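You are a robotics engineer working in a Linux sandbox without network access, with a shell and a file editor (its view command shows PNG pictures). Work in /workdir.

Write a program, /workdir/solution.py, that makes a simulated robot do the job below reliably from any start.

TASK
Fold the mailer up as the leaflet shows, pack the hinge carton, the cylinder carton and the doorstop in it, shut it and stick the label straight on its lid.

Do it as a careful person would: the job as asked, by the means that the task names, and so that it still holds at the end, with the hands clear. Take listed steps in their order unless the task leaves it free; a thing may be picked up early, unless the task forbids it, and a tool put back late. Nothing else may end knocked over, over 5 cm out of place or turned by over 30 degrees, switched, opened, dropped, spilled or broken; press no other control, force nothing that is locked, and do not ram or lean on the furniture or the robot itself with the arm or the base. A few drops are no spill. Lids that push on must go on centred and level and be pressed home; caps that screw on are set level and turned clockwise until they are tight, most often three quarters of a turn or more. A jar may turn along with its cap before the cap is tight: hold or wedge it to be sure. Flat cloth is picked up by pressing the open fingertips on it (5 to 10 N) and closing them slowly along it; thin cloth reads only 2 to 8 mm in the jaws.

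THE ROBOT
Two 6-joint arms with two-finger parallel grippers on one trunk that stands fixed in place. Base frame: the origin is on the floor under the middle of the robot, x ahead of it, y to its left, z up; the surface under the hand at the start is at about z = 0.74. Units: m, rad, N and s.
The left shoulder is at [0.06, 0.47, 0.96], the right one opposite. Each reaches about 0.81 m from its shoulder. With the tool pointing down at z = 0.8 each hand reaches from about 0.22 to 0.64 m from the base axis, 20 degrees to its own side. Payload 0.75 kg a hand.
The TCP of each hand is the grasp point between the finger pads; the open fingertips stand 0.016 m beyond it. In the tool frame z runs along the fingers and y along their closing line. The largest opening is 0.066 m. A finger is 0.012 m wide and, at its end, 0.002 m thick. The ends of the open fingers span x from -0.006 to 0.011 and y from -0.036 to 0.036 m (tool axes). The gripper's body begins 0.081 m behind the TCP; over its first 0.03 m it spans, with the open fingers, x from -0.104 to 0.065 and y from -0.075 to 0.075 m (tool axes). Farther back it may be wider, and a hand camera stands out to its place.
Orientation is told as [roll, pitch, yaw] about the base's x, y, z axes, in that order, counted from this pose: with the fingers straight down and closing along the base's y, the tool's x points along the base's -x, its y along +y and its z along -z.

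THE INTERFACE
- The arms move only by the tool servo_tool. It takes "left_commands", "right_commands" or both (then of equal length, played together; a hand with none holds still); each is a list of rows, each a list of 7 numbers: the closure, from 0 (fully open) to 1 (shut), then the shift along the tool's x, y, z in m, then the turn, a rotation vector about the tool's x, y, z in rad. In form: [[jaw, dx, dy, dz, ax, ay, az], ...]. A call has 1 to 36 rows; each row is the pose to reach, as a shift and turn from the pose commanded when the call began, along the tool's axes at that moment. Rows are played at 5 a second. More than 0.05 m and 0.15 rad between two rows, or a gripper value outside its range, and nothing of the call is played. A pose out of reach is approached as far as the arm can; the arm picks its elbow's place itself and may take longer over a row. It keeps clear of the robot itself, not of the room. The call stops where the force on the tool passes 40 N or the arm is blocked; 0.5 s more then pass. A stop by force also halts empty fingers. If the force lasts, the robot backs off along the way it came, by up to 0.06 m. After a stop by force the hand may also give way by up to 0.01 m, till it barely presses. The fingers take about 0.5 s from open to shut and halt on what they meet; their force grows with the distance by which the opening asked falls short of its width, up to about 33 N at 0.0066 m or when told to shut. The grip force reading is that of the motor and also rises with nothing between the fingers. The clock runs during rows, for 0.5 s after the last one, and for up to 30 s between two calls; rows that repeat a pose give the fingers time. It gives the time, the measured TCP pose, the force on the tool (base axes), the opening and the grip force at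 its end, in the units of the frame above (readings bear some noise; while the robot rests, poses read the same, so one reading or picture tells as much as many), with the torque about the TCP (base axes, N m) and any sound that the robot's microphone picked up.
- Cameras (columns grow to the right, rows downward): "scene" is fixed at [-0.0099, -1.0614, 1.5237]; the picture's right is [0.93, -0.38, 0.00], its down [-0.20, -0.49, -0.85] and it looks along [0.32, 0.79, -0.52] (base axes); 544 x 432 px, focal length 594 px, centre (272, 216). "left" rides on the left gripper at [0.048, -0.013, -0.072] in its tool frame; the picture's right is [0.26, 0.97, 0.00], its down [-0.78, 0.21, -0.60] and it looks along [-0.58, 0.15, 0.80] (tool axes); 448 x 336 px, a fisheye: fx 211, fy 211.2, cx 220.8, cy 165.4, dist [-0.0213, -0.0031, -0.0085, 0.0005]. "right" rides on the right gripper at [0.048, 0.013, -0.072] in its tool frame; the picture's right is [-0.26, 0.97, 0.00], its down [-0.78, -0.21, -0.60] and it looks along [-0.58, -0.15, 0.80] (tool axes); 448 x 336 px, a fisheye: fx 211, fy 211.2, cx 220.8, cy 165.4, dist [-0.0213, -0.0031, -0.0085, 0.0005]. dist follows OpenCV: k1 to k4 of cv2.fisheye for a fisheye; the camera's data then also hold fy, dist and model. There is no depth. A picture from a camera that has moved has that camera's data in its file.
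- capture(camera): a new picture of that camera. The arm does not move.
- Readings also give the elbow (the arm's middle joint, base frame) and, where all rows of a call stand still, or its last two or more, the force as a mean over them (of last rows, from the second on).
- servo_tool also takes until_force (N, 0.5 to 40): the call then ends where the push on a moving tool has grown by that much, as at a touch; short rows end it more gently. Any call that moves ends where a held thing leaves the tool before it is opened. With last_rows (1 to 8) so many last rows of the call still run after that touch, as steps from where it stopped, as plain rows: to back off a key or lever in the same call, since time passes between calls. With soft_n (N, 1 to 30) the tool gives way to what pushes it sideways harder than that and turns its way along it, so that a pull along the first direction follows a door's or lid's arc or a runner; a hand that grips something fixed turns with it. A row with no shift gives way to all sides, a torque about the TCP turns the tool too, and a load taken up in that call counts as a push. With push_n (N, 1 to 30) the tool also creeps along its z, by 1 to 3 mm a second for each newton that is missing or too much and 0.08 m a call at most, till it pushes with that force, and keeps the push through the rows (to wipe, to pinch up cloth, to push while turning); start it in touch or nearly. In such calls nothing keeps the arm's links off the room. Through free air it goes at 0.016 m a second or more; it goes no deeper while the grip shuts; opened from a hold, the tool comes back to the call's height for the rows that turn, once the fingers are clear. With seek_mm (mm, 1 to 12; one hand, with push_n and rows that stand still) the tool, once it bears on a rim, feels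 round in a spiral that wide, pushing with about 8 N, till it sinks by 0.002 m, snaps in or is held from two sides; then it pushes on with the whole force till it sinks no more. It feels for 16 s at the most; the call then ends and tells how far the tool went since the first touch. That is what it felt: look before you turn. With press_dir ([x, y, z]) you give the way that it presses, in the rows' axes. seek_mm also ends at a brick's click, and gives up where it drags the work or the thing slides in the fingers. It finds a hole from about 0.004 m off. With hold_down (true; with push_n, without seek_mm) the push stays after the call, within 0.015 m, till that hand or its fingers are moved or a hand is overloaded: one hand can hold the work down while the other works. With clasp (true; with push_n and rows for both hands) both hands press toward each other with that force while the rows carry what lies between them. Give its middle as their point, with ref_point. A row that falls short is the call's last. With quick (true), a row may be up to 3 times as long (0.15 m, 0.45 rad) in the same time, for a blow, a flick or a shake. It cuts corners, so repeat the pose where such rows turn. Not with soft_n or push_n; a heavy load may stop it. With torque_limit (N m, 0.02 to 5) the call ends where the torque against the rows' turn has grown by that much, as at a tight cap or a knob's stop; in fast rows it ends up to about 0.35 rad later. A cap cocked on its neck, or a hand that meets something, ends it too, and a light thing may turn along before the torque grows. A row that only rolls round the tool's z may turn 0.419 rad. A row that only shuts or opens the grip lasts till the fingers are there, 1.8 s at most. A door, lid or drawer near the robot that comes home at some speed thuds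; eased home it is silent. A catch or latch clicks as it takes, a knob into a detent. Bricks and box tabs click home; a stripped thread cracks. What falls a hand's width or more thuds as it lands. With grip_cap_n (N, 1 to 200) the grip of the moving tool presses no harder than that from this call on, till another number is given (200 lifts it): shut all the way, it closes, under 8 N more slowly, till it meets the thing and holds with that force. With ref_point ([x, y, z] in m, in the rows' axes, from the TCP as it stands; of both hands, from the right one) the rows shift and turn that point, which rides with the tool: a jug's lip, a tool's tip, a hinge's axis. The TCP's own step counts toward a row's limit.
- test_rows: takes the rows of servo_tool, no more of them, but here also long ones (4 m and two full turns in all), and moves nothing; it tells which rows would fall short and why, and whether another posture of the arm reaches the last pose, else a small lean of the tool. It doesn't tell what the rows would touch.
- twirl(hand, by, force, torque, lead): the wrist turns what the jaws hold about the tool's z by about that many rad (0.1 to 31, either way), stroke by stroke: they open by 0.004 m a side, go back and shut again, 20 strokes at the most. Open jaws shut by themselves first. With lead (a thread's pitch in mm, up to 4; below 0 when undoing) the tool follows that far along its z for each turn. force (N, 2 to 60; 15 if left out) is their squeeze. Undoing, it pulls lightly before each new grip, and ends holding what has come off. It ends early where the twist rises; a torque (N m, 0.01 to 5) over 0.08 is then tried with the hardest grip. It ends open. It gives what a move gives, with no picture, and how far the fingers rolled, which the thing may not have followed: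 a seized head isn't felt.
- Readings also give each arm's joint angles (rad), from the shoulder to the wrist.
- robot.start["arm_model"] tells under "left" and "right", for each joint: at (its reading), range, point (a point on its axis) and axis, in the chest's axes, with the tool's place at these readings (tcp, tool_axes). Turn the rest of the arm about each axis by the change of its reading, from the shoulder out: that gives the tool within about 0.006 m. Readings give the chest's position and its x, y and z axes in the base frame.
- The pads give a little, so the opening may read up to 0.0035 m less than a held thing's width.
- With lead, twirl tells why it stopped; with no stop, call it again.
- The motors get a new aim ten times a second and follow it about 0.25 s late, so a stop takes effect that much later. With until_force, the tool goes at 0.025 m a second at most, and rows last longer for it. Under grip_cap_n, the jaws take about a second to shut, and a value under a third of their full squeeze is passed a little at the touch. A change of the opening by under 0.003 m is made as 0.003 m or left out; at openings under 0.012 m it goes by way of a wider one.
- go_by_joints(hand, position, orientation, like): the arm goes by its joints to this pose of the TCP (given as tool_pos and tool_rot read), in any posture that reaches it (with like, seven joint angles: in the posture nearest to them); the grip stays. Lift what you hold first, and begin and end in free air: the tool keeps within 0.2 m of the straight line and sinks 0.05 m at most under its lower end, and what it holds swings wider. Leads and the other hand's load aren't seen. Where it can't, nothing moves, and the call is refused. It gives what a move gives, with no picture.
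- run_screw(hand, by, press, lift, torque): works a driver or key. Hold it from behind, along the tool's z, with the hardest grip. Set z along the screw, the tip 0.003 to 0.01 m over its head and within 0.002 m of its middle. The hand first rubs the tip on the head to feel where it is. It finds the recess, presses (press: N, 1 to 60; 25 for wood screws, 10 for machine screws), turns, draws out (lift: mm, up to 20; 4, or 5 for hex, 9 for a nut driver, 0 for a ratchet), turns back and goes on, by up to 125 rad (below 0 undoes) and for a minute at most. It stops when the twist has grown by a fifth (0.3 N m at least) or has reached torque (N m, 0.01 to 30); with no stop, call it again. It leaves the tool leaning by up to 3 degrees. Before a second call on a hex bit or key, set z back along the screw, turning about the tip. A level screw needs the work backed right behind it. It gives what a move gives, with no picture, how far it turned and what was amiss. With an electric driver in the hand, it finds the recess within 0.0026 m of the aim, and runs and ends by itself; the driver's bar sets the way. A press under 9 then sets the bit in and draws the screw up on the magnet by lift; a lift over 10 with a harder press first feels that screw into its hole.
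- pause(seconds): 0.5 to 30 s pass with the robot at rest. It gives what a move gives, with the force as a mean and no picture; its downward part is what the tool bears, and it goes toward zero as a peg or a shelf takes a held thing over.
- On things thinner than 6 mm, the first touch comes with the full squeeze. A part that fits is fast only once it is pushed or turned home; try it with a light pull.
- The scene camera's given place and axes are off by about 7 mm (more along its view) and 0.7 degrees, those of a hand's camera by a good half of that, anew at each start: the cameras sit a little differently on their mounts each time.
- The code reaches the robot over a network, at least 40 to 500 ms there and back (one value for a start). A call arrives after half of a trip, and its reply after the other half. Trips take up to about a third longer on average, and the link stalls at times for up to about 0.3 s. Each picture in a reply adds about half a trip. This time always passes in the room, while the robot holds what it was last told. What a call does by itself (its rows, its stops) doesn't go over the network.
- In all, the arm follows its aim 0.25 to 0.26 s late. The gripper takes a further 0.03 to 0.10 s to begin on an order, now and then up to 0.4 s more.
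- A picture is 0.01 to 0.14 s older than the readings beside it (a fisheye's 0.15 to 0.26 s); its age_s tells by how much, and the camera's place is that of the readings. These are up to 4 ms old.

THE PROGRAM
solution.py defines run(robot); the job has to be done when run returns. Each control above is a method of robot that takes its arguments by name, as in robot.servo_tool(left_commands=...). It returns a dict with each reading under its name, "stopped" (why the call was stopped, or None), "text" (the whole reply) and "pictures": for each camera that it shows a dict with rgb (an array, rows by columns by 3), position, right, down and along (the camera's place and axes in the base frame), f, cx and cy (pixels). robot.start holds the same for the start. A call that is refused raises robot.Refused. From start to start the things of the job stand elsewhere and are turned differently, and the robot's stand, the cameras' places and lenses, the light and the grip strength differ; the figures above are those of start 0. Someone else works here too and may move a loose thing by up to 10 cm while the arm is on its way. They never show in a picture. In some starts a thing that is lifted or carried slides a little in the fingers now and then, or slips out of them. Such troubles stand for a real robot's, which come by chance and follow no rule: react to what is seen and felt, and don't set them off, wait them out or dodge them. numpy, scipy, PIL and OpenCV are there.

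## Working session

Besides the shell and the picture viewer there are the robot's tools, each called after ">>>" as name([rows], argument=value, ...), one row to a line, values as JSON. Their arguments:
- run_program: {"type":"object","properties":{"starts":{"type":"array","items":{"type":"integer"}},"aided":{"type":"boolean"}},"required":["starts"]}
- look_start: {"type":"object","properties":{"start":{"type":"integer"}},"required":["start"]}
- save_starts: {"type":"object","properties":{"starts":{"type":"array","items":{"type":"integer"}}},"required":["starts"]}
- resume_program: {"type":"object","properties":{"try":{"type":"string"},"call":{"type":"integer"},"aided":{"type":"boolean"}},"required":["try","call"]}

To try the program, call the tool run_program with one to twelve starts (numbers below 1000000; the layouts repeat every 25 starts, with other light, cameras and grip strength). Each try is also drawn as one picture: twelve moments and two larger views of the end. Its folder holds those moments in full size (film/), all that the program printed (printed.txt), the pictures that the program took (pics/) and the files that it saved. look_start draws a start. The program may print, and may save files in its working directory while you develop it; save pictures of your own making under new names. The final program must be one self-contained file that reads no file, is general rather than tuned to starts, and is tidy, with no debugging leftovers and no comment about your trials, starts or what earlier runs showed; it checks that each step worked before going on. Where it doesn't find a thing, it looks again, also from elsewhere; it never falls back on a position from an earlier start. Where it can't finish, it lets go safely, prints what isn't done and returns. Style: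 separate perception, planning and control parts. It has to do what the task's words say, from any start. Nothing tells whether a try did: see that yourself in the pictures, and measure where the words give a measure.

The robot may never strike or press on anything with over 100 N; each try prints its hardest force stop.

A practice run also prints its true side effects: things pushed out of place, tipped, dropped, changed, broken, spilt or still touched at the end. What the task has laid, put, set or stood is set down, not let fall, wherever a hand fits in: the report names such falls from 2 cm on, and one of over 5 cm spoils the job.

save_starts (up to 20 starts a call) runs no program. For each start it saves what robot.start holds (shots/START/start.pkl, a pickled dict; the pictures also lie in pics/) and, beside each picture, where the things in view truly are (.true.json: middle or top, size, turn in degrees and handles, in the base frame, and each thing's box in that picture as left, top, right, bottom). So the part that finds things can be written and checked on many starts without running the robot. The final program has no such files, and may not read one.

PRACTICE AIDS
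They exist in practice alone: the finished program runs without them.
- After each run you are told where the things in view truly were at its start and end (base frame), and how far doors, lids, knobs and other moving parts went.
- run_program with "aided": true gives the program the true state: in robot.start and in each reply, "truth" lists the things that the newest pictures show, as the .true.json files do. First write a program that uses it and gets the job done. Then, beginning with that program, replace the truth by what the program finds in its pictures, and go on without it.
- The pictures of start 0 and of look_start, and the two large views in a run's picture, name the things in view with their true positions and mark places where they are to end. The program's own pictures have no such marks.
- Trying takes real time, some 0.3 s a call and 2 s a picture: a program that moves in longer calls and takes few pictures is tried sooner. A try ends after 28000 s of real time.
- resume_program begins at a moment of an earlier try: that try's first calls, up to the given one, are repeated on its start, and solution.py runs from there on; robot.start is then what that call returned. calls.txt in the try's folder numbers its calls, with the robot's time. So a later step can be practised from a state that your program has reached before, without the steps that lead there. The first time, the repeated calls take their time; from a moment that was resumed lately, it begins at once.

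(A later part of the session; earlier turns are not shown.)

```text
truly, at the start (base frame, m): mailer middle [0.255, -0.013, 0.741], turned -114.0 degrees; hinge carton middle [0.393, 0.376, 0.749], turned 46.0 degrees; mailer inside top [0.259, -0.014, 0.743], turned -114.0 degrees; cylinder carton middle [0.576, 0.159, 0.75], turned -109.0 degrees; doorstop middle [0.331, 0.264, 0.75], turned -152.0 degrees; label middle [0.442, -0.406, 0.815], turned -63.0 degrees; mailer back wall middle [0.34, -0.051, 0.741], turned to -0.0 degrees (shut 90.0, open 0.0); mailer right back ear middle [0.287, -0.166, 0.741], turned to 0.0 degrees (shut 90.0, open 0.0); mailer right outer wall middle [0.2, -0.136, 0.741], turned to 0.0 degrees (shut 90.0, open 0.0); mailer lid middle [0.424, -0.088, 0.741], turned to -0.0 degrees (shut 90.0, open 0.0); mailer front wall middle [0.171, 0.025, 0.741], turned to 0.0 degrees (shut 90.0, open 0.0); mailer right wall top middle [0.186, -0.168, 0.741], turned to 0.0 degrees (shut 90.0, open 0.0); mailer right lid wing middle [0.378, -0.194, 0.741], turned to 0.0 degrees (shut 90.0, open 0.0); mailer left back ear middle [0.391, 0.066, 0.741], turned to 0.0 degrees (shut 90.0, open 0.0); mailer left outer wall middle [0.31, 0.111, 0.741], turned to 0.0 degrees (shut 90.0, open 0.0); mailer right inner wall middle [0.172, -0.199, 0.741], turned to 0.0 degrees (shut 90.0, open 0.0)
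truly, at the end (base frame, m): mailer middle [0.36, 0.042, 0.741], turned -92.0 degrees; hinge carton middle [0.422, 0.452, 0.749], turned 150.0 degrees; mailer inside top [0.364, 0.042, 0.743], turned -92.0 degrees; cylinder carton middle [0.617, 0.271, 0.75], turned 0.0 degrees; doorstop middle [0.255, 0.394, 0.75], turned -151.0 degrees; label middle [0.442, -0.406, 0.815], turned -63.0 degrees; mailer left front ear middle [0.306, 0.146, 0.782], turned to 85.9 degrees (shut 90.0, open 0.0); mailer right front ear middle [0.3, -0.053, 0.782], turned to 96.3 degrees (shut 90.0, open 0.0); mailer left back ear middle [0.425, 0.143, 0.782], turned to 83.7 degrees (shut 90.0, open 0.0); mailer left wall top middle [0.365, 0.212, 0.742], turned to -0.1 degrees (shut 90.0, open 0.0); mailer left outer wall middle [0.364, 0.177, 0.742], turned to 0.0 degrees (shut 90.0, open 0.0); mailer right wall top middle [0.355, -0.127, 0.742], turned to -0.2 degrees (shut 90.0, open 0.0); mailer right outer wall middle [0.356, -0.093, 0.742], turned to 0.0 degrees (shut 90.0, open 0.0); mailer left inner wall middle [0.366, 0.246, 0.742], turned to 0.1 degrees (shut 90.0, open 0.0); mailer right inner wall middle [0.354, -0.162, 0.742], turned to 0.1 degrees (shut 90.0, open 0.0); mailer right back ear middle [0.438, -0.087, 0.763], turned to -0.8 degrees (shut 90.0, open 0.0)
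truly, parts that move: mailer back wall turns from 90 (shut) to 0 (open) degrees: -0 at the start, -0 to 57.5 on the way, 47.3 at the end; mailer right back ear turns from 90 (shut) to 0 (open) degrees: 0 at the start, -1.4 to 0.8 on the way, -0.8 at the end; mailer right outer wall turns from 90 (shut) to 0 (open) degrees: 0 at the start, -0.2 to 2 on the way, 0 at the end; mailer lid turns from 90 (shut) to 0 (open) degrees: -0 at the start, -0.1 to -0 on the way, -0.1 at the end; mailer front wall turns from 90 (shut) to 0 (open) degrees: 0 at the start, -0.2 to 135 on the way, 54 at the end; mailer right wall top turns from 90 (shut) to 0 (open) degrees: 0 at the start, -0.2 to 0.8 on the way, -0.2 at the end; mailer right lid wing turns from 90 (shut) to 0 (open) degrees: 0 at the start, 0 to 0.4 on the way, 0.4 at the end; mailer left back ear turns from 90 (shut) to 0 (open) degrees: 0 at the start, -28.1 to 163 on the way, 83.7 at the end
FAILED at fold the right front ear 5x2 5x3

start 114: the program ran to its end; ended at 1174 s after 547 calls; force stops 0; side effects: none; picture: runs/075_start114/film.png
truly, at the start (base frame, m): mailer middle [0.337, 0.088, 0.741], turned -117.0 degrees; hinge carton middle [0.327, 0.535, 0.749], turned 89.0 degrees; mailer inside top [0.34, 0.086, 0.743], turned -117.0 degrees; cylinder carton middle [0.373, 0.421, 0.75], turned 104.0 degrees; doorstop middle [0.274, 0.424, 0.75], turned -4.0 degrees; label middle [0.486, -0.203, 0.815], turned -90.0 degrees; mailer right outer wall middle [0.276, -0.033, 0.741], turned to 0.0 degrees (shut 90.0, open 0.0); mailer front wall middle [0.254, 0.129, 0.741], turned to 0.0 degrees (shut 90.0, open 0.0); mailer right front ear middle [0.197, 0.015, 0.741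], turned to -0.0 degrees (shut 90.0, open 0.0); mailer right wall top middle [0.26, -0.064, 0.741], turned to 0.0 degrees (shut 90.0, open 0.0); mailer right back ear middle [0.361, -0.068, 0.741], turned to 0.0 degrees (shut 90.0, open 0.0); mailer back wall middle [0.42, 0.045, 0.741], turned to -0.0 degrees (shut 90.0, open 0.0); mailer right inner wall middle [0.245, -0.095, 0.741], turned to 0.0 degrees (shut 90.0, open 0.0); mailer left outer wall middle [0.398, 0.208, 0.741], turned to 0.0 degrees (shut 90.0, open 0.0); mailer left front ear middle [0.312, 0.243, 0.741], turned to -0.0 degrees (shut 90.0, open 0.0); mailer right lid wing middle [0.45, -0.099, 0.741], turned to 0.0 degrees (shut 90.0, open 0.0)
truly, at the end (base frame, m): label middle [0.367, -0.006, 0.804], turned -92.0 degrees; mailer left wall top middle [0.37, 0.114, 0.805], turned to 78.8 degrees (shut 90.0, open 0.0); mailer right wall top middle [0.361, -0.086, 0.805], turned to 79.7 degrees (shut 90.0, open 0.0); mailer left lid wing middle [0.371, 0.107, 0.779], turned to 89.1 degrees (shut 90.0, open 0.0); mailer right lid wing middle [0.362, -0.078, 0.779], turned to 89.1 degrees (shut 90.0, open 0.0); mailer right outer wall middle [0.361, -0.089, 0.773], turned to 89.6 degrees (shut 90.0, open 0.0); mailer left outer wall middle [0.37, 0.118, 0.773], turned to 89.7 degrees (shut 90.0, open 0.0); mailer right inner wall middle [0.361, -0.082, 0.775], turned to 99.5 degrees (shut 90.0, open 0.0); mailer left inner wall middle [0.37, 0.111, 0.775], turned to 100.5 degrees (shut 90.0, open 0.0); mailer lid middle [0.366, 0.014, 0.802], turned to 91.5 degrees (shut 90.0, open 0.0); mailer front wall middle [0.304, 0.017, 0.773], turned to 89.3 degrees (shut 90.0, open 0.0); label feeder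 middle [0.529, -0.202, 0.777], turned -90.0 degrees; leaflet middle [0.749, 0.151, 0.873], turned -90.0 degrees
truly, parts that move: mailer right outer wall turns from 90 (shut) to 0 (open) degrees: 0 at the start, -0.1 to 90.4 on the way, 89.6 at the end; mailer front wall turns from 90 (shut) to 0 (open) degrees: 0 at the start, 0 to 89.8 on the way, 89.3 at the end; mailer right front ear turns from 90 (shut) to 0 (open) degrees: -0 at the start, -2.9 to 168.2 on the way, 89.6 at the end; mailer right wall top turns from 90 (shut) to 0 (open) degrees: 0 at the start, -0.1 to 99.4 on the way, 79.7 at the end; mailer right back ear turns from 90 (shut) to 0 (open) degrees: 0 at the start, -2 to 164.7 on the way, 89.6 at the end; mailer back wall turns from 90 (shut) to 0 (open) degrees: -0 at the start, -0 to 91.1 on the way, 90.7 at the end; mailer right inner wall turns from 90 (shut) to 0 (open) degrees: 0 at the start, -0.1 to 107.8 on the way, 99.5 at the end; mailer left outer wall turns from 90 (shut) to 0 (open) degrees: 0 at the start, -0.1 to 90.4 on the way, 89.7 at the end
complete

start 115: the program ran to its end; ended at 1021 s after 528 calls; force stops 0; side effects: none; picture: runs/075_start115/film.png
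truly, at the start (base frame, m): mailer middle [0.267, -0.03, 0.741], turned -96.0 degrees; hinge carton middle [0.314, 0.376, 0.749], turned 32.0 degrees; mailer inside top [0.271, -0.03, 0.743], turned -96.0 degrees; cylinder carton middle [0.429, 0.177, 0.75], turned -73.0 degrees; doorstop middle [0.57, 0.198, 0.75], turned -153.0 degrees; label middle [0.388, -0.433, 0.815], turned -81.0 degrees; mailer right outer wall middle [0.254, -0.164, 0.741], turned to 0.0 degrees (shut 90.0, open 0.0); mailer back wall middle [0.36, -0.039, 0.741], turned to -0.0 degrees (shut 90.0, open 0.0); mailer right back ear middle [0.346, -0.166, 0.741], turned to 0.0 degrees (shut 90.0, open 0.0); mailer left inner wall middle [0.288, 0.174, 0.741], turned to 0.0 degrees (shut 90.0, open 0.0); mailer left wall top middle [0.285, 0.139, 0.741], turned to 0.0 degrees (shut 90.0, open 0.0); mailer right wall top middle [0.25, -0.199, 0.741], turned to 0.0 degrees (shut 90.0, open 0.0); mailer front wall middle [0.175, -0.02, 0.741], turned to 0.0 degrees (shut 90.0, open 0.0); mailer left outer wall middle [0.281, 0.105, 0.741], turned to 0.0 degrees (shut 90.0, open 0.0); mailer right front ear middle [0.163, -0.147, 0.741], turned to -0.0 degrees (shut 90.0, open 0.0); mailer left back ear middle [0.372, 0.088, 0.741], turned to 0.0 degrees (shut 90.0, open 0.0)
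truly, at the end (base frame, m): label middle [0.38, -0.021, 0.804], turned -89.0 degrees; mailer left wall top middle [0.377, 0.101, 0.805], turned to 81.3 degrees (shut 90.0, open 0.0); mailer right wall top middle [0.381, -0.099, 0.805], turned to 80.2 degrees (shut 90.0, open 0.0); mailer left lid wing middle [0.378, 0.093, 0.779], turned to 89.1 degrees (shut 90.0, open 0.0); mailer right lid wing middle [0.382, -0.091, 0.779], turned to 89.1 degrees (shut 90.0, open 0.0); mailer left outer wall middle [0.377, 0.104, 0.773], turned to 89.6 degrees (shut 90.0, open 0.0); mailer right outer wall middle [0.382, -0.103, 0.773], turned to 89.6 degrees (shut 90.0, open 0.0); mailer left inner wall middle [0.377, 0.097, 0.775], turned to 98.0 degrees (shut 90.0, open 0.0); mailer right inner wall middle [0.381, -0.095, 0.775], turned to 99.0 degrees (shut 90.0, open 0.0); mailer lid middle [0.38, 0.001, 0.802], turned to 91.5 degrees (shut 90.0, open 0.0); mailer front wall middle [0.317, 0.0, 0.773], turned to 89.4 degrees (shut 90.0, open 0.0); label feeder middle [0.431, -0.426, 0.777], turned -81.0 degrees; leaflet middle [0.719, 0.002, 0.873], turned -90.0 degrees
truly, parts that move: mailer right outer wall turns from 90 (shut) to 0 (open) degrees: 0 at the start, -0.1 to 90.4 on the way, 89.6 at the end; mailer back wall turns from 90 (shut) to 0 (open) degrees: -0 at the start, -0 to 91.1 on the way, 90.7 at the end; mailer right back ear turns from 90 (shut) to 0 (open) degrees: 0 at the start, -2.8 to 167.4 on the way, 89.6 at the end; mailer left inner wall turns from 90 (shut) to 0 (open) degrees: 0 at the start, 0 to 107.7 on the way, 98 at the end; mailer left wall top turns from 90 (shut) to 0 (open) degrees: 0 at the start, -0.2 to 98.2 on the way, 81.3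 at the end; mailer right wall top turns from 90 (shut) to 0 (open) degrees: 0 at the start, -0.2 to 99.4 on the way, 80.2 at the end; mailer front wall turns from 90 (shut) to 0 (open) degrees: 0 at the start, 0 to 134.5 on the way, 89.4 at the end; mailer left outer wall turns from 90 (shut) to 0 (open) degrees: 0 at the start, -0.1 to 90.4 on the way, 89.6 at the end
complete

start 116: the program ran to its end; ended at 750 s after 387 calls; force stops 0; side effects: none; picture: runs/075_start116/film.png
truly, at the start (base frame, m): mailer middle [0.311, 0.035, 0.741], turned -114.0 degrees; hinge carton middle [0.322, 0.289, 0.749], turned 54.0 degrees; mailer inside top [0.315, 0.034, 0.743], turned -114.0 degrees; cylinder carton middle [0.418, 0.362, 0.75], turned -95.0 degrees; doorstop middle [0.573, 0.141, 0.75], turned -104.0 degrees; label middle [0.56, -0.272, 0.815], turned -87.0 degrees; mailer right back ear middle [0.342, -0.119, 0.741], turned to 0.0 degrees (shut 90.0, open 0.0); mailer right outer wall middle [0.256, -0.088, 0.741], turned to 0.0 degrees (shut 90.0, open 0.0); mailer back wall middle [0.396, -0.003, 0.741], turned to -0.0 degrees (shut 90.0, open 0.0); mailer right wall top middle [0.241, -0.12, 0.741], turned to 0.0 degrees (shut 90.0, open 0.0); mailer left inner wall middle [0.395, 0.221, 0.741], turned to 0.0 degrees (shut 90.0, open 0.0); mailer right lid wing middle [0.433, -0.146, 0.741], turned to 0.0 degrees (shut 90.0, open 0.0); mailer left wall top middle [0.381, 0.19, 0.741], turned to 0.0 degrees (shut 90.0, open 0.0); mailer right inner wall middle [0.227, -0.151, 0.741], turned to 0.0 degrees (shut 90.0, open 0.0); mailer left outer wall middle [0.367, 0.158, 0.741], turned to 0.0 degrees (shut 90.0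, open 0.0); mailer lid middle [0.479, -0.041, 0.741], turned to -0.0 degrees (shut 90.0, open 0.0)
truly, at the end (base frame, m): mailer middle [0.35, 0.014, 0.742], turned -80.0 degrees; hinge carton middle [0.326, 0.458, 0.749], turned 1.0 degrees; mailer inside top [0.354, 0.015, 0.743], turned -80.0 degrees; cylinder carton middle [0.463, 0.459, 0.75], turned -180.0 degrees; doorstop middle [0.604, 0.31, 0.75], turned -15.0 degrees; label middle [0.56, -0.272, 0.815], turned -87.0 degrees; mailer left inner wall middle [0.333, 0.11, 0.821], turned to 57.8 degrees (shut 90.0, open 0.0); mailer left wall top middle [0.328, 0.137, 0.804], turned to 25.6 degrees (shut 90.0, open 0.0); mailer left front ear middle [0.27, 0.103, 0.782], turned to 84.8 degrees (shut 90.0, open 0.0); mailer right front ear middle [0.307, -0.099, 0.782], turned to 82.8 degrees (shut 90.0, open 0.0); mailer left outer wall middle [0.33, 0.127, 0.771], turned to 69.2 degrees (shut 90.0, open 0.0); mailer right wall top middle [0.381, -0.153, 0.742], turned to -0.2 degrees (shut 90.0, open 0.0); mailer right outer wall middle [0.375, -0.119, 0.742], turned to 0.0 degrees (shut 90.0, open 0.0); mailer left back ear middle [0.405, 0.125, 0.78], turned to 92.4 degrees (shut 90.0, open 0.0); mailer right inner wall middle [0.387, -0.187, 0.742], turned to 0.2 degrees (shut 90.0, open 0.0); mailer right back ear middle [0.442, -0.074, 0.78], turned to 82.5 degrees (shut 90.0, open 0.0)
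truly, parts that move: mailer right back ear turns from 90 (shut) to 0 (open) degrees: 0 at the start, -2.3 to 164.8 on the way, 82.5 at the end; mailer right outer wall turns from 90 (shut) to 0 (open) degrees: 0 at the start, 0 to 2.1 on the way, 0 at the end; mailer back wall turns from 90 (shut) to 0 (open) degrees: -0 at the start, -0 to 79.7 on the way, 27.2 at the end; mailer right wall top turns from 90 (shut) to 0 (open) degrees: 0 at the start, -0.4 to 1.2 on the way, -0.2 at the end; mailer left inner wall turns from 90 (shut) to 0 (open) degrees: 0 at the start, 0 to 119.5 on the way, 57.8 at the end; mailer right lid wing turns from 90 (shut) to 0 (open) degrees: 0 at the start, 0 to 0.5 on the way, 0.5 at the end; mailer left wall top turns from 90 (shut) to 0 (open) degrees: 0 at the start, -0.2 to 62.3 on the way, 25.6 at the end; mailer right inner wall turns from 90 (shut) to 0 (open) degrees: 0 at the start, 0 to 0.6 on the way, 0.2 at the end
FAILED at fold the left front ear 7x2 3x2 3x3 4x2 4x3 7x3

start 119: the program ran to its end; ended at 458 s after 254 calls; force stops 0; side effects: none; picture: runs/075_start119/film.png
truly, at the start (base frame, m): mailer middle [0.295, -0.038, 0.741], turned -87.0 degrees; hinge carton middle [0.379, 0.197, 0.749], turned -87.0 degrees; mailer inside top [0.299, -0.038, 0.743], turned -87.0 degrees; cylinder carton middle [0.44, 0.355, 0.75], turned -3.0 degrees; doorstop middle [0.593, 0.192, 0.75], turned 145.0 degrees; label middle [0.449, -0.362, 0.815], turned -104.0 degrees; mailer right outer wall middle [0.302, -0.173, 0.741], turned to 0.0 degrees (shut 90.0, open 0.0); mailer right back ear middle [0.393, -0.161, 0.741], turned to 0.0 degrees (shut 90.0, open 0.0); mailer right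 wall top middle [0.303, -0.208, 0.741], turned to 0.0 degrees (shut 90.0, open 0.0); mailer back wall middle [0.388, -0.033, 0.741], turned to -0.0 degrees (shut 90.0, open 0.0); mailer right inner wall middle [0.305, -0.242, 0.741], turned to 0.0 degrees (shut 90.0, open 0.0); mailer right front ear middle [0.21, -0.17, 0.741], turned to -0.0 degrees (shut 90.0, open 0.0); mailer front wall middle [0.202, -0.043, 0.741], turned to 0.0 degrees (shut 90.0, open 0.0); mailer right lid wing middle [0.486, -0.144, 0.741], turned to 0.0 degrees (shut 90.0, open 0.0); mailer lid middle [0.479, -0.029, 0.741], turned to -0.0 degrees (shut 90.0, open 0.0); mailer left inner wall middle [0.284, 0.166, 0.741], turned to 0.0 degrees (shut 90.0, open 0.0)
truly, at the end (base frame, m): mailer middle [0.362, 0.055, 0.742], turned -93.0 degrees; hinge carton middle [0.578, 0.298, 0.749], turned 91.0 degrees; mailer inside top [0.366, 0.055, 0.743], turned -93.0 degrees; cylinder carton middle [0.455, 0.402, 0.75], turned 0.0 degrees; doorstop middle [0.593, 0.419, 0.75], turned 146.0 degrees; label middle [0.449, -0.362, 0.815], turned -104.0 degrees; mailer left front ear middle [0.31, 0.162, 0.782], turned to 82.0 degrees (shut 90.0, open 0.0); mailer right front ear middle [0.276, -0.068, 0.766], turned to -1.3 degrees (shut 90.0, open 0.0); mailer right wall top middle [0.353, -0.114, 0.742], turned to -0.1 degrees (shut 90.0, open 0.0); mailer right outer wall middle [0.355, -0.079, 0.742], turned to 0.0 degrees (shut 90.0, open 0.0); mailer left back ear middle [0.43, 0.156, 0.782], turned to 81.6 degrees (shut 90.0, open 0.0); mailer left wall top middle [0.37, 0.225, 0.742], turned to -0.1 degrees (shut 90.0, open 0.0); mailer left outer wall middle [0.369, 0.19, 0.742],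 turned to 0.0 degrees (shut 90.0, open 0.0); mailer right inner wall middle [0.351, -0.148, 0.742], turned to 0.1 degrees (shut 90.0, open 0.0); mailer left inner wall middle [0.372, 0.259, 0.741], turned to 0.0 degrees (shut 90.0, open 0.0); mailer right back ear middle [0.438, -0.076, 0.763], turned to -0.4 degrees (shut 90.0, open 0.0)
truly, parts that move: mailer right outer wall turns from 90 (shut) to 0 (open) degrees: 0 at the start, -0.4 to 2.1 on the way, 0 at the end; mailer right back ear turns from 90 (shut) to 0 (open) degrees: 0 at the start, -2.2 to 0 on the way, -0.4 at the end; mailer right wall top turns from 90 (shut) to 0 (open) degrees: 0 at the start, -0.1 to 0.5 on the way, -0.1 at the end; mailer back wall turns from 90 (shut) to 0 (open) degrees: -0 at the start, -0 to 45.8 on the way, 45.8 at the end; mailer right inner wall turns from 90 (shut) to 0 (open) degrees: 0 at the start, 0 to 0.4 on the way, 0.1 at the end; mailer right front ear turns from 90 (shut) to 0 (open) degrees: -0 at the start, -2.8 to 1.6 on the way, -1.3 at the end; mailer front wall turns from 90 (shut) to 0 (open) degrees: 0 at the start, -0.2 to 66.5 on the way, 54.3 at the end; mailer right lid wing turns from 90 (shut) to 0 (open) degrees: 0 at the start, 0 to 0.8 on the way, 0.8 at the end
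FAILED at fold the right front ear 5x2 5x3

start 124: the program ran to its end; ended at 676 s after 352 calls; force stops 0; side effects: none; picture: runs/075_start124/film.png
truly, at the start (base frame, m): mailer middle [0.349, 0.076, 0.741], turned -109.0 degrees; hinge carton middle [0.315, 0.327, 0.749], turned -27.0 degrees; mailer inside top [0.353, 0.074, 0.743], turned -109.0 degrees; cylinder carton middle [0.544, 0.268, 0.75], turned 147.0 degrees; doorstop middle [0.441, 0.359, 0.75], turned 1.0 degrees; label middle [0.557, -0.267, 0.815], turned -71.0 degrees; mailer right outer wall middle [0.306, -0.052, 0.741], turned to 0.0 degrees (shut 90.0, open 0.0); mailer right front ear middle [0.221, -0.016, 0.741], turned to -0.0 degrees (shut 90.0, open 0.0); mailer right wall top middle [0.295, -0.085, 0.741], turned to 0.0 degrees (shut 90.0, open 0.0); mailer right inner wall middle [0.284, -0.118, 0.741], turned to 0.0 degrees (shut 90.0, open 0.0); mailer front wall middle [0.261, 0.105, 0.741], turned to 0.0 degrees (shut 90.0, open 0.0); mailer right back ear middle [0.395, -0.074, 0.741], turned to 0.0 degrees (shut 90.0, open 0.0); mailer left inner wall middle [0.415, 0.269, 0.741], turned to 0.0 degrees (shut 90.0, open 0.0); mailer left wall top middle [0.404, 0.237, 0.741], turned to 0.0 degrees (shut 90.0, open 0.0); mailer back wall middle [0.437, 0.046, 0.741], turned to -0.0 degrees (shut 90.0, open 0.0); mailer left outer wall middle [0.392, 0.204, 0.741], turned to 0.0 degrees (shut 90.0, open 0.0)
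truly, at the end (base frame, m): mailer middle [0.398, 0.013, 0.742], turned -85.0 degrees; hinge carton middle [0.333, 0.47, 0.749], turned 0.0 degrees; mailer inside top [0.402, 0.014, 0.743], turned -85.0 degrees; cylinder carton middle [0.617, 0.336, 0.75], turned -121.0 degrees; doorstop middle [0.451, 0.47, 0.75], turned 1.0 degrees; label middle [0.557, -0.267, 0.815], turned -71.0 degrees; mailer left inner wall middle [0.387, 0.12, 0.819], turned to 57.8 degrees (shut 90.0, open 0.0); mailer left wall top middle [0.385, 0.147, 0.8], turned to 31.5 degrees (shut 90.0, open 0.0); mailer right front ear middle [0.351, -0.094, 0.782], turned to 83.6 degrees (shut 90.0, open 0.0); mailer left front ear middle [0.332, 0.108, 0.782], turned to 89.5 degrees (shut 90.0, open 0.0); mailer left outer wall middle [0.386, 0.132, 0.769], turned to 60.4 degrees (shut 90.0, open 0.0); mailer left back ear middle [0.455, 0.118, 0.782], turned to 92.5 degrees (shut 90.0, open 0.0); mailer right wall top middle [0.414, -0.156, 0.742], turned to -0.2 degrees (shut 90.0, open 0.0); mailer right back ear middle [0.474, -0.082, 0.782], turned to 84.6 degrees (shut 90.0, open 0.0); mailer right outer wall middle [0.41, -0.121, 0.742], turned to 0.0 degrees (shut 90.0, open 0.0); mailer right inner wall middle [0.417, -0.19, 0.742], turned to 0.2 degrees (shut 90.0, open 0.0)
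truly, parts that move: mailer right outer wall turns from 90 (shut) to 0 (open) degrees: 0 at the start, -0.2 to 2.9 on the way, 0 at the end; mailer right front ear turns from 90 (shut) to 0 (open) degrees: -0 at the start, -2.8 to 169.3 on the way, 83.6 at the end; mailer right wall top turns from 90 (shut) to 0 (open) degrees: 0 at the start, -0.2 to 0.6 on the way, -0.2 at the end; mailer right inner wall turns from 90 (shut) to 0 (open) degrees: 0 at the start, 0 to 0.4 on the way, 0.2 at the end; mailer front wall turns from 90 (shut) to 0 (open) degrees: 0 at the start, 0 to 90.3 on the way, 35.8 at the end; mailer right back ear turns from 90 (shut) to 0 (open) degrees: 0 at the start, -3.2 to 167.8 on the way, 84.6 at the end; mailer left inner wall turns from 90 (shut) to 0 (open) degrees: 0 at the start, -0.1 to 120.5 on the way, 57.8 at the end; mailer left wall top turns from 90 (shut) to 0 (open) degrees: 0 at the start, -0.2 to 69.6 on the way, 31.5 at the end
FAILED at fold the left back ear 7x2 3x2 4x2 4x3
```

```bash
cd /workdir; f() { grep -v "idle\|hold_down:3\|felt" runs/075_start$1/log.txt | awk "/^== $2 /{p=1} p" | cut -c1-230 | head -${3:-40}; }; echo "## 111"; f 111 0; echo "## 112"; f 112 4; echo "## 119"; f 119 4
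```

```text
## 111
== 0 find everything call 0 t=0 real 0
  fit hinge carton 0.90 [319. 233.   8.] d[ 1.  1. -0.] z0.749 t0
  fit cylinder carton 0.59 [315. 563. -74.] d[-35. 227. -70.] z0.75 t0
  fit doorstop 0.91 [445. 149.   0.] d[3. 0. 0.] z0.75 t0
  fit label 0.15 None
== 0 find everything AGAIN call 21 t=33 real 49
  fit hinge carton 0.89 [318. 233.   7.] d[ 0.  1. -1.] z0.749 t0
  fit cylinder carton 0.65 [350. 336. -24.] d[ -0.  -0. -20.] z0.75 t0
  fit doorstop 0.91 [445. 150.   0.] d[3. 1. 0.] z0.75 t0
  fit label 0.44 None
== 0 find everything AGAIN call 42 t=71 real 81
  fit hinge carton 0.88 [318. 233.   8.] d[0. 1. 0.] z0.749 t0
  fit cylinder carton 0.76 [351. 337.  -2.] d[1. 1. 2.] z0.75 t0
  fit doorstop 0.92 [445. 150.   0.] d[3. 1. 0.] z0.75 t0
  fit label 0.09 None
== end FAILED at find everything call 63 t=108 real 110
## 112
== 4 fold the left back ear call 185 t=383 real 408
  fit hinge carton 0.97 [405. 425. 331.] d[-3.  2. -0.] z0.749 t0
    191 pick:275<clear_way:313 l at[ 33. 379.   4.] off[-1. -2. -1.] o51.6 Fz5
    192 pick:276<clear_way:313 l at[ 34. 382.  37.] off[-1.  0. -3.] o51.6 Fz-9
    197 put:291<park:304 l at[ 50. 412.   5.] off[ 1. -0.  0.] o51.6 Fz2
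    198 put:293<park:304 l at[ 50. 412.   5.] off[ 1. -0. -2.] o59.4 Fz-5
    199 put:294<park:304 l at[ 49. 412.  63.] off[-0. -0. -2.] o59.4 Fz-6
  [207] fold_ear:435<attempt:180 l 0.75 [358.  46.  -2.] d[-1.  3.  0.] f=56 b=59 lid=-2 LfE=89/86 LbE=-2?
    212 fold_ear:443<attempt:180 r at[   3. -201.   63.] off[ 1.  0. -4.] o66.0 Fz-6
  [219] fold_ear:439<attempt:180 lr 0.88 0.85 [358.  44.  -2.] d[-1.  2.  0.] f=55/58 b=50/47 lid=-4/0 LfE=89/86 LbE=86
== 5 fold the right front ear call 219 t=468 real 472
  [226] fold_ear:435<attempt:180 r 0.86 [358.  44.  -2.] d[-1.  2.  0.] f=56 b=49 lid=-4/0 LfE=89/86 LbE=85
    230 fold_ear:443<attempt:180 l at[ -1. 201.  66.] off[-1.  0. -2.] o66.0 Fz-5
  [236] fold_ear:439<attempt:180 lr 0.86 0.88 [358.  44.  -2.] d[-1.  1.  0.] f=53 b=49 lid=-3? LfE=89/86 LbE=85 RfE=50/88!
== 5 fold the right front ear AGAIN call 236 t=504 real 501
  [243] fold_ear:435<attempt:180 r 0.87 [359.  43.  -2.] d[-1.  1.  0.] f=53 b=48 lid=-3/0 LfE=89/86 LbE=84 RfE=50/88!
    247 fold_ear:443<attempt:180 l at[  2. 203.  69.] off[2. 2. 2.] o66.0 Fz-6
  [253] fold_ear:439<attempt:180 lr 0.85 0.82 [359.  44.  -2.] d[-1.  2.  0.] f=52 b=49 lid=-3? LfE=90/86 LbE=86 RfE=75/93!
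== 5 fold the right front ear AGAIN call 253 t=540 real 532
  [260] fold_ear:435<attempt:180 r 0.83 [359.  44.  -2.] d[-1.  2.  0.] f=52 b=49 lid=-3/0 LfE=90/86 LbE=85 RfE=76/93!
    264 fold_ear:443<attempt:180 l at[  2. 199.  68.] off[ 2. -1.  0.] o66.0 Fz-5
  [270] fold_ear:439<attempt:180 lr 0.85 0.84 [359.  44.  -2.] d[-1.  2.  0.] f=52 b=49 lid=-3? LfE=89/86 LbE=86 RfE=76/96!
== end FAILED at fold the right front ear call 270 t=576 real 563
## 119
== 4 fold the left back ear call 178 t=316 real 343
  [185] fold_ear:435<attempt:180 l 0.85 [362.  57.  -3.] d[ 2. -2. -1.] f=53 b=56 lid=-2 LfE=88/82
    190 fold_ear:443<attempt:180 r at[   3. -203.   66.] off[ 2. -1.  1.] o65.9 Fz-6
  [197] fold_ear:439<attempt:180 lr 0.79 0.78 [362.  56.  -3.] d[ 2. -3. -1.] f=52 b=47 lid=-3/0 LfE=87/82 LbE=84
== 5 fold the right front ear call 197 t=359 real 381
  [204] fold_ear:435<attempt:180 r 0.80 [363.  56.  -3.] d[ 2. -2. -0.] f=52 b=47 lid=-2 LfE=87/82 LbE=83
  [206] right hand out of reach, approached as far as the arm can: row 3 (row 3: the arm would meet the robot's body; short by 0.006 m and 0.0 rad)
    206 fold_ear:440<attempt:180 r at[-105. -150.   17.] off[0. 0. 0.] o0.0 Fz4
Setback: out of reach.
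    207 let_go:81<fold_ear:439 l at[ -0. 200.   3.] off[-0.  0.  6.] o65.9 Fz20
    209 let_go:81<fold_ear:439 r at[-106. -150.   17.] off[-0.  1. -0.] o15.9 Fz-1
  [216] fold_ear:439<attempt:180 lr 0.79 0.78 [363.  55.  -3.] d[ 2. -3. -0.] f=52 b=47 LfE=87/82 LbE=84
== 5 fold the right front ear AGAIN call 216 t=392 real 405
  [223] fold_ear:435<attempt:180 r 0.76 [363.  55.  -3.] d[ 2. -2. -0.] f=52 b=47 LfE=87/82 LbE=82
  [225] right hand out of reach, approached as far as the arm can: row 2 (row 2: the arm would meet the robot's body; short by 0.008 m and 0.0 rad)
    225 fold_ear:440<attempt:180 r at[-108. -162.   20.] off[0. 0. 0.] o0.0 Fz4
Setback: out of reach.
    226 let_go:81<fold_ear:439 l at[  1. 199.   3.] off[1. 0. 5.] o65.9 Fz16
    228 let_go:81<fold_ear:439 r at[-108. -161.   20.] off[-0.  1. -0.] o15.9 Fz4
  [235] fold_ear:439<attempt:180 lr 0.79 0.80 [363.  54.  -3.] d[ 2. -2. -0.] f=52 b=47 lid=-2 LfE=87/82 LbE=84
== 5 fold the right front ear AGAIN call 235 t=425 real 429
  [242] fold_ear:435<attempt:180 r 0.79 [364.  54.  -3.] d[ 3. -2. -0.] f=52 b=47 LfE=86/82 LbE=82
  [244] right hand out of reach, approached as far as the arm can: row 3 (row 3: the arm would meet the robot's body; short by 0.017 m and 0.0 rad)
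    244 fold_ear:440<attempt:180 r at[-108. -157.   20.] off[0. 0. 0.] o0.0 Fz5
Setback: out of reach.
    245 let_go:81<fold_ear:439 l at[  2. 199.   3.] off[ 1. -0.  6.] o65.9 Fz15
    247 let_go:81<fold_ear:439 r at[-107. -156.   20.] off[1. 1. 1.] o15.9 Fz1
  [254] fold_ear:439<attempt:180 lr 0.80 0.80 [364.  53.  -4.] d[ 2. -2. -1.] f=52 b=47 LfE=86/82 LbE=84
== end FAILED at fold the right front ear call 254 t=458 real 452
```

```bash
cd /workdir; f() { grep -v "idle\|hold_down:3\|felt" runs/075_start$1/log.txt | awk "/^== $2 /{p=1} p" | cut -c1-200 | head -${3:-40}; }; echo "## 116"; f 116 7 32; echo "## 124"; f 124 7 32
```

```text
## 116
== 7 roll the left side call 226 t=434 real 445
  [230] drag:340<prepare:324 lr 0.71 0.72 [369. 112.  -3.] d[ 2. -2.  0.] f=50 b=44 lid=-2 LfE=87/82 LbE=84 RfE=88/86 RbE=84
    232 drag:345<prepare:324 lr at[ 32. 199.  10.] off[ 2. -0.  5.] o65.5 Fz14
    233 drag:346<prepare:324 lr at[28. 83. 10.] off[6. 3. 6.] o66.0 Fz10
  [236] drag:351<prepare:324 lr 0.58 0.63 [369.  17.  -1.] d[ 2. -2. -0.] f=50 b=45 lid=-3/-0 LfE=87/82 LbE=84 RfE=89? RbE=84
  [242] roll_left_side:501<attempt:180 lr 0.79 0.81 [368.  17.  -1.] d[ 1. -2. -0.] f=50 b=48 lid=-3/-0 LfE=85/82 LbE=84 RfE=89/85 RbE=84
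  [245] pinch_front:450<crease_left_side:475 r 0.88 [370.  17.  -1.] d[ 3. -2. -0.] f=50 b=48 lid=-3? LfE=85/82 LbE=84 RfE=89/85 RbE=84
    248 pinch_front:453<crease_left_side:475 r at[-58. -55.  42.] off[8. 3. 6.] o4.4 Fz8
  [250] crease_left_side:477<roll_left_side:505 l 0.76 [376.  17.  -1.] d[-1. -2. -1.] f=86/80 b=47 lid=-3? LfE=87/82 LbE=85/82 RfE=89/85 RbE=84
    253 crease_left_side:480<roll_left_side:505 r at[-59. -56.  42.] off[2. 1. 8.] o2.0 Fz15
  [262] crease_left_side:474<roll_left_side:505 lr 0.74 0.83 [378.  13.  -1.] d[ 1. -1. -1.] f=65 b=48 lid=-4? LfE=86/82 LbE=84/82 Lo=36 RfE=88/85 RbE=84
  [265] pinch_front:450<clamp_walls:489 l 0.86 [378.  12.  -1.] d[ 1. -2. -1.] f=66 b=48 lid=-4/-0 LfE=85/82 LbE=84? Lo=36 RfE=88/85 RbE=84
    268 pinch_front:453<clamp_walls:489 l at[-64.  58.  37.] off[ 2. -0.  1.] o2.0 Fz2
    269 clamp_walls:490<roll_left_side:510 l at[-62.  58.  35.] off[-1. -0.  1.] o2.0 Fz3
    271 clamp_walls:492<roll_left_side:510 r at[  5. -75.  60.] off[ 5.  4. 12.] o17.7 Fz12
  [275] clamp_walls:496<roll_left_side:510 l 0.75 [381.  13.  -1.] d[ 1. -2. -1.] f=89 b=82/80 lid=-5/-1 LfE=85? LbE=87? Lo=34? RfE=88 RbE=84
    279 roll:462<roll_left_side:513 l at[-4. 85. 27.] off[ 3. -2.  7.] o36.0 Fz9
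    280 roll:463<roll_left_side:513 l at[-4. 97. 21.] off[ 3. -3.  4.] o8.3 Fz-4
    281 roll:466<roll_left_side:513 l at[-5. 98. 21.] off[ 2. -1.  4.] o8.8 Fz4
    282 roll:466<roll_left_side:513 l at[-4. 99. 23.] off[ 3. -1.  6.] o11.6 Fz8
    283 roll:466<roll_left_side:513 l at[-6. 97. 19.] off[ 1. -2.  2.] o9.2 Fz-4
    284 roll:466<roll_left_side:513 l at[-3. 99. 23.] off[ 4. -0.  6.] o11.2 Fz7
    285 roll:466<roll_left_side:513 l at[-7. 98. 20.] off[-0. -1. -1.] o8.3 Fz-6
    286 roll:466<roll_left_side:513 l at[-8. 97. 18.] off[-1. -3.  1.] o10.0 Fz-3
    287 roll:466<roll_left_side:513 l at[ -6. 100.  17.] off[ 1. -0.  2.] o9.2 Fz5
    288 roll:466<roll_left_side:513 l at[ -3. 101.  23.] off[4. 1. 6.] o14.1 Fz9
    289 roll:466<roll_left_side:513 l at[-6. 99. 15.] off[ 1. -1.  0.] o8.3 Fz-6
  [297] roll_left_side:509<attempt:180 lr LOST 0.16 0.35 [384. -12.  -3.] d[  7. -28.  -4.] f=60/68! b=75/58! lid=-5/-1 LfE=85 LbE=87/82 Lo=50 Ltop=0/34! Li=0/72! RfE=88/83 RbE=84
  [303] roll_left_side:509<attempt:180 lr 0.54 0.74 [379.  15.   0.] d[ 2. -1. -1.] f=67 b=59 lid=-2? LfE=83 LbE=86/82 Lo=55/52 Ltop=0/34! Li=0/72! RfE=87/83 RbE=85
== 7 roll the left side AGAIN call 303 t=580 real 600
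  [309] roll_left_side:501<attempt:180 lr 0.56 0.72 [378.  14.   0.] d[ 1. -2. -1.] f=66 b=59 LfE=45/83! LbE=60/82! Lo=61/52! Ltop=0/34! Li=0/72! RfE=89/83 RbE=85
== 3 fold the left front ear AGAIN call 309 t=587 real 605
## 124
== 7 roll the left side call 210 t=399 real 408
  [214] drag:340<prepare:324 lr 0.77 0.77 [383. 134.  -4.] d[2. 0. 1.] f=50 b=43 lid=-2? LfE=87/83 LbE=84 RfE=90/86 RbE=85
    216 drag:345<prepare:324 lr at[ 30. 201.   2.] off[-0.  1.  5.] o66.0 Fz14
    217 drag:346<prepare:324 lr at[13. 61.  3.] off[5. 4. 6.] o65.6 Fz11
  [220] drag:351<prepare:324 lr 0.54 0.56 [387.  11.   4.] d[ 2. -0.  1.] f=50 b=44/47 lid=-3/-0 LfE=87/83 LbE=85/82 RfE=90/85 RbE=85?
  [226] roll_left_side:501<attempt:180 lr 0.71 0.88 [387.  12.   4.] d[2. 1. 1.] f=51 b=48 lid=-3 LfE=85/83 LbE=84 RfE=90/85 RbE=85
  [229] pinch_front:450<crease_left_side:475 r 0.87 [387.  13.   4.] d[2. 2. 1.] f=51 b=47 lid=-3? LfE=85/83 LbE=84 RfE=90/85 RbE=85
  [231] stopped in row 5 (right hand): the held thing left the tool; the commanded pose is now the measured one
    232 pinch_front:452<crease_left_side:475 r at[-64. -55.  42.] off[0. 0. 0.] o8.0 Fz-0
    234 pinch_front:453<crease_left_side:475 r at[-60. -55.  41.] off[6. 3. 5.] o5.2 Fz9
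  [236] crease_left_side:477<roll_left_side:505 l 0.58 [396.  13.   5.] d[0. 1. 1.] f=86/77! b=47 lid=-3? LfE=87/83 LbE=85/82 RfE=89/85 RbE=85
    239 crease_left_side:480<roll_left_side:505 r at[-60. -58.  42.] off[ 1. -1.  9.] o2.0 Fz23
  [248] crease_left_side:474<roll_left_side:505 lr 0.74 0.68 [400.   6.   4.] d[2. 1. 1.] f=65 b=49 lid=4? LfE=86/83 LbE=85 Lo=35 RfE=89/85 RbE=86
  [251] pinch_front:450<clamp_walls:489 l 0.93 [399.   7.   4.] d[1. 2. 1.] f=65 b=48 lid=5/-1 LfE=86/83 LbE=84? Lo=35 RfE=89/85 RbE=86
    254 pinch_front:453<clamp_walls:489 l at[-63.  57.  37.] off[ 3. -1.  1.] o2.0 Fz2
    255 clamp_walls:490<roll_left_side:510 l at[-62.  56.  37.] off[ 0. -2.  3.] o2.0 Fz3
    257 clamp_walls:492<roll_left_side:510 r at[  4. -76.  59.] off[ 4.  3. 12.] o18.4 Fz12
  [261] clamp_walls:496<roll_left_side:510 l 0.81 [402.   7.   4.] d[2. 0. 1.] f=88 b=81 LfE=84? LbE=86? Lo=32? RfE=89 RbE=86/88
  [265] stopped in row 15 (left hand): the held thing left the tool; the commanded pose is now the measured one
    266 roll:462<roll_left_side:513 l at[-5. 86. 24.] off[-0.  0. -0.] o34.4 Fz0
    267 roll:462<roll_left_side:513 l at[-5. 86. 23.] off[-0.  1. -1.] o34.4 Fz4
    268 roll:463<roll_left_side:513 l at[-8. 96. 19.] off[-1. -4.  2.] o8.4 Fz0
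    269 roll:466<roll_left_side:513 l at[-8. 98. 19.] off[-1. -2.  2.] o8.8 Fz2
    270 roll:466<roll_left_side:513 l at[-6. 97. 25.] off[ 1. -3.  8.] o10.4 Fz10
    271 roll:466<roll_left_side:513 l at[-9. 97. 18.] off[-2. -3.  1.] o8.8 Fz-0
    272 roll:466<roll_left_side:513 l at[-4. 98. 25.] off[ 3. -2.  8.] o10.0 Fz10
    273 roll:466<roll_left_side:513 l at[-8. 98. 21.] off[-1. -1. -0.] o8.0 Fz-5
    274 roll:466<roll_left_side:513 l at[ -8. 101.  17.] off[-1.  1. -0.] o9.6 Fz-3
    275 roll:466<roll_left_side:513 l at[ -6. 102.  16.] off[1. 3. 1.] o8.8 Fz5
    276 roll:466<roll_left_side:513 l at[ -3. 101.  25.] off[4. 1. 8.] o12.8 Fz13
    277 roll:466<roll_left_side:513 l at[-8. 99. 16.] off[-1. -0.  1.] o8.0 Fz-6
  [285] roll_left_side:509<attempt:180 lr 0.64 0.71 [400.   9.   5.] d[2. 1. 1.] f=65 b=61 lid=-3 LfE=85 LbE=84 Lo=60/51! Ltop=0/38! Li=0/70! RfE=87/84 RbE=87
```

```bash
cd /workdir; f() { grep -v "idle\|hold_down:3\|felt" runs/075_start$1/log.txt | awk "/^== $2 /{p=1} p" | cut -c1-200 | head -${3:-40}; }; echo "## 107"; f 107 7 60; echo "## 103"; f 103 16 32; grep -A12 "^== 2 " runs/075_start103/log.txt | grep -i "setback\|stopped" | cut -c1-250
```

```text
## 107
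== 7 roll the left side call 196 t=477 real 475
  [202] roll_left_side:501<attempt:180 lr 0.87 0.88 [383.  45.  -2.] d[-0.  5.  1.] f=52 b=46 lid=-3? LfE=91/87 LbE=88/85 RfE=86 RbE=88
  [205] pinch_front:450<crease_left_side:475 r 0.86 [383.  45.  -2.] d[-0.  5.  1.] f=52 b=46 lid=-3? LfE=91/87 LbE=88/85 RfE=87 RbE=87
  [207] stopped in row 5 (right hand): the held thing left the tool; the commanded pose is now the measured one
    208 pinch_front:452<crease_left_side:475 r at[-62. -56.  41.] off[0. 0. 0.] o7.9 Fz1
    210 pinch_front:453<crease_left_side:475 r at[-60. -56.  42.] off[6. 2. 6.] o5.8 Fz7
  [212] crease_left_side:477<roll_left_side:505 l 0.59 [394.  44.  -1.] d[-3.  5. -0.] f=87/75! b=46 lid=-3? LfE=92/87 LbE=88/85 RfE=87 RbE=87
    215 crease_left_side:480<roll_left_side:505 r at[-59. -57.  42.] off[3. 1. 9.] o2.2 Fz20
  [224] crease_left_side:474<roll_left_side:505 lr 0.79 0.90 [400.  40.  -2.] d[-0.  4.  1.] f=66 b=49 lid=-3? LfE=90/87 LbE=87 Lo=38 RfE=87 RbE=86
  [227] pinch_front:450<clamp_walls:489 l 0.89 [401.  40.  -2.] d[1. 4. 1.] f=67 b=49 lid=-3/-0 LfE=90/87 LbE=87? Lo=39 RfE=87 RbE=86
    230 pinch_front:453<clamp_walls:489 l at[-61.  55.  40.] off[ 5. -3.  4.] o2.2 Fz2
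    231 clamp_walls:490<roll_left_side:510 l at[-60.  55.  39.] off[ 1. -3.  5.] o2.2 Fz4
    233 clamp_walls:492<roll_left_side:510 r at[  2. -74.  59.] off[ 2.  5. 12.] o19.0 Fz10
  [237] clamp_walls:496<roll_left_side:510 l 0.76 [402.  41.  -3.] d[1. 4. 0.] f=87 b=88 lid=-4/-0 LfE=87? LbE=90? Lo=36? RfE=87 RbE=86/90
    241 roll:462<roll_left_side:513 l at[-4. 84. 26.] off[ 3. -2.  6.] o34.4 Fz6
    242 roll:463<roll_left_side:513 l at[-3. 95. 25.] off[ 3. -5.  8.] o8.4 Fz-1
    243 roll:466<roll_left_side:513 l at[-5. 95. 24.] off[ 2. -4.  7.] o8.9 Fz10
  [244] heard: click, click
    244 roll:466<roll_left_side:513 l at[-3. 95. 25.] off[ 4. -4.  8.] o11.3 Fz10
  [252] roll_left_side:509<attempt:180 lr 0.75 0.79 [403.  38.  -3.] d[1. 5. 0.] lid=-4/-0 RfE=87 RbE=89
== 8 roll the right side call 252 t=610 real 606
  [255] pinch_wall:357<tow:372 l 0.67 [405.  37.  -3.] d[3. 4. 0.] lid=-4/-0 RfE=87? RbE=89?
    257 pinch_wall:359<tow:372 l at[ -6. 100.  32.] off[ 1. -0. -1.] o8.3 Fz6
    260 release_wall:364<tow:376 l at[-6. 98. 35.] off[ 1. -2.  3.] o30.4 Fz2
    261 release_wall:365<tow:376 l at[-16. 100. 107.] off[ 0.  0. -1.] o30.4 Fz-6
  [267] tow:377<prepare:324 lr 0.70 0.80 [354.  -5.  -1.] d[1. 4. 0.] lid=-3/-0 RfE=87 RbE=89
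  [270] pinch_wall:357<roll_right_side:521 l 0.67 [356.  -6.  -1.] d[3. 3. 0.] lid=-3/-0 RfE=87 RbE=89?
    272 pinch_wall:359<roll_right_side:521 l at[-6. 98. 34.] off[ 1. -2.  2.] o8.4 Fz8
  [273] roll_right_side:522<attempt:180 r 0.82 [353.  -7.  -1.] d[0. 4. 0.] lid=-3 RfE=87? RbE=89?
    275 roll_right_side:524<attempt:180 l at[ -6. 111.  33.] off[ 1. -2.  2.] o8.4 Fz-2
    277 roll_right_side:526<attempt:180 l at[ -5. 101.  34.] off[ 2. -2.  2.] o8.4 Fz3
    278 roll_right_side:527<attempt:180 l at[-4. 97. 35.] off[ 2. -3.  5.] o8.4 Fz6
  [280] stopped in row 15 (right hand): the force on the tool passed its limit at 43 N (the readings are from after the stop); the commanded pose is now the measured one
    281 roll:462<roll_right_side:528 r at[ -1. -78.  67.] off[0. 0. 0.] o46.9 Fz1
Setback, trying to roll the right side: stopped in row 15 (right hand): the force on the tool passed its limit at 43 N (the readings are from after the stop); the commanded pose is now the measured on
    282 let_go:81<attempt:184 l at[-6. 97. 32.] off[ 1. -3.  2.] o24.4 Fz3
    284 let_go:81<attempt:184 r at[ -1. -77.  67.] off[ 0.  0. -0.] o63.0 Fz2
== 8 roll the right side AGAIN call 285 t=685 real 673
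  [288] pinch_wall:357<roll_right_side:521 l LOST 0.16 [353.  -7.  -1.] d[  6. -12.   2.] lid=-3 RfE=87? RbE=89? Rtop=0/48!
  [289] stopped in row 4 (left hand): the force on the tool passed its limit at 40 N (the readings are from after the stop); the commanded pose is now the measured one
    290 pinch_wall:358<roll_right_side:521 l at[-3. 89. 68.] off[0. 0. 0.] o30.4 Fz4
Setback, trying to roll the right side: stopped in row 4 (left hand): the force on the tool passed its limit at 40 N (the readings are from after the stop); the commanded pose is now the measured one.
    291 let_go:81<attempt:184 l at[-4. 88. 69.] off[-0. -1.  1.] o46.2 Fz2
== 8 roll the right side AGAIN call 292 t=700 real 684
  [295] pinch_wall:357<roll_right_side:521 l LOST 0.49 [353.  -7.  -1.] d[-2. -9.  2.] lid=-3 Ltop=80/93! Li=99/86! RfE=87? RbE=89?
  [296] stopped in row 4 (left hand): the force on the tool passed its limit at 40 N (the readings are from after the stop); the commanded pose is now the measured one
    297 pinch_wall:358<roll_right_side:521 l at[-1. 89. 68.] off[-0.  1. -1.] o30.4 Fz3
Setback, trying to roll the right side: stopped in row 4 (left hand): the force on the tool passed its limit at 40 N (the readings are from after the stop); the commanded pose is now the measured one.
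    298 let_go:81<attempt:184 l at[-1. 89. 69.] off[-1.  0.  0.] o46.2 Fz3
== end FAILED at roll the right side call 299 t=713 real 693
## 103
== 16 stick the label on call 507 t=970 real 963
  fit label 0.93 [ 320. -481.   -5.] d[2. 1. 0.] z0.815 t0
  [512] right hand out of reach, approached as far as the arm can: row 1 (row 1: the arm would meet the robot's body; short by 0.018 m and 0.017 rad)
    512 take_label:638<stick_label:688 r at[ -88. -471.  128.] off[0. 0. 0.] o45.0 Fz-4
Setback, trying to stick the label on: out of reach.
== 16 stick the label on AGAIN call 512 t=979 real 968
  [518] find_label_on_lid:680<stick_label:685 lr 0.82 0.80 [374.  -6.  -1.] d[ 2. -2. -0.]
  label -0.48 [  8.5 -26.8  -6.3] true ([0.318, -0.482, 0.815], -95.0, 0) ([0.372, -0.004, 0.741], -91.0)
  [520] right hand out of reach, approached as far as the arm can: row 10 (row 10: the arm would meet the robot's body; short by 0.008 m and 0.035 rad)
    520 take_label:628<stick_label:688 r at[ -91. -466.  130.] off[0. 0. 0.] o45.0 Fz-4
Setback, trying to stick the label on: out of reach.
== 16 stick the label on AGAIN call 520 t=993 real 977
  [526] find_label_on_lid:680<stick_label:685 lr 0.83 0.82 [374.  -6.  -1.] d[ 2. -2. -0.]
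  label -0.47 [  6.2 -11.9   0.9] true ([0.318, -0.482, 0.815], -95.0, 0) ([0.372, -0.004, 0.741], -91.0)
  [528] right hand out of reach, approached as far as the arm can: row 10 (row 10: the arm would meet the robot's body; short by 0.006 m and 0.017 rad)
    528 take_label:628<stick_label:688 r at[ -90. -467.  130.] off[0. 0. 0.] o45.0 Fz-5
Setback, trying to stick the label on: out of reach.
== end FAILED at stick the label on call 528 t=1008 real 987
  [129] stopped in row 2 (left hand): the force on the tool passed its limit at 56 N (the readings are from after the stop); the commanded pose is now the measured one
```

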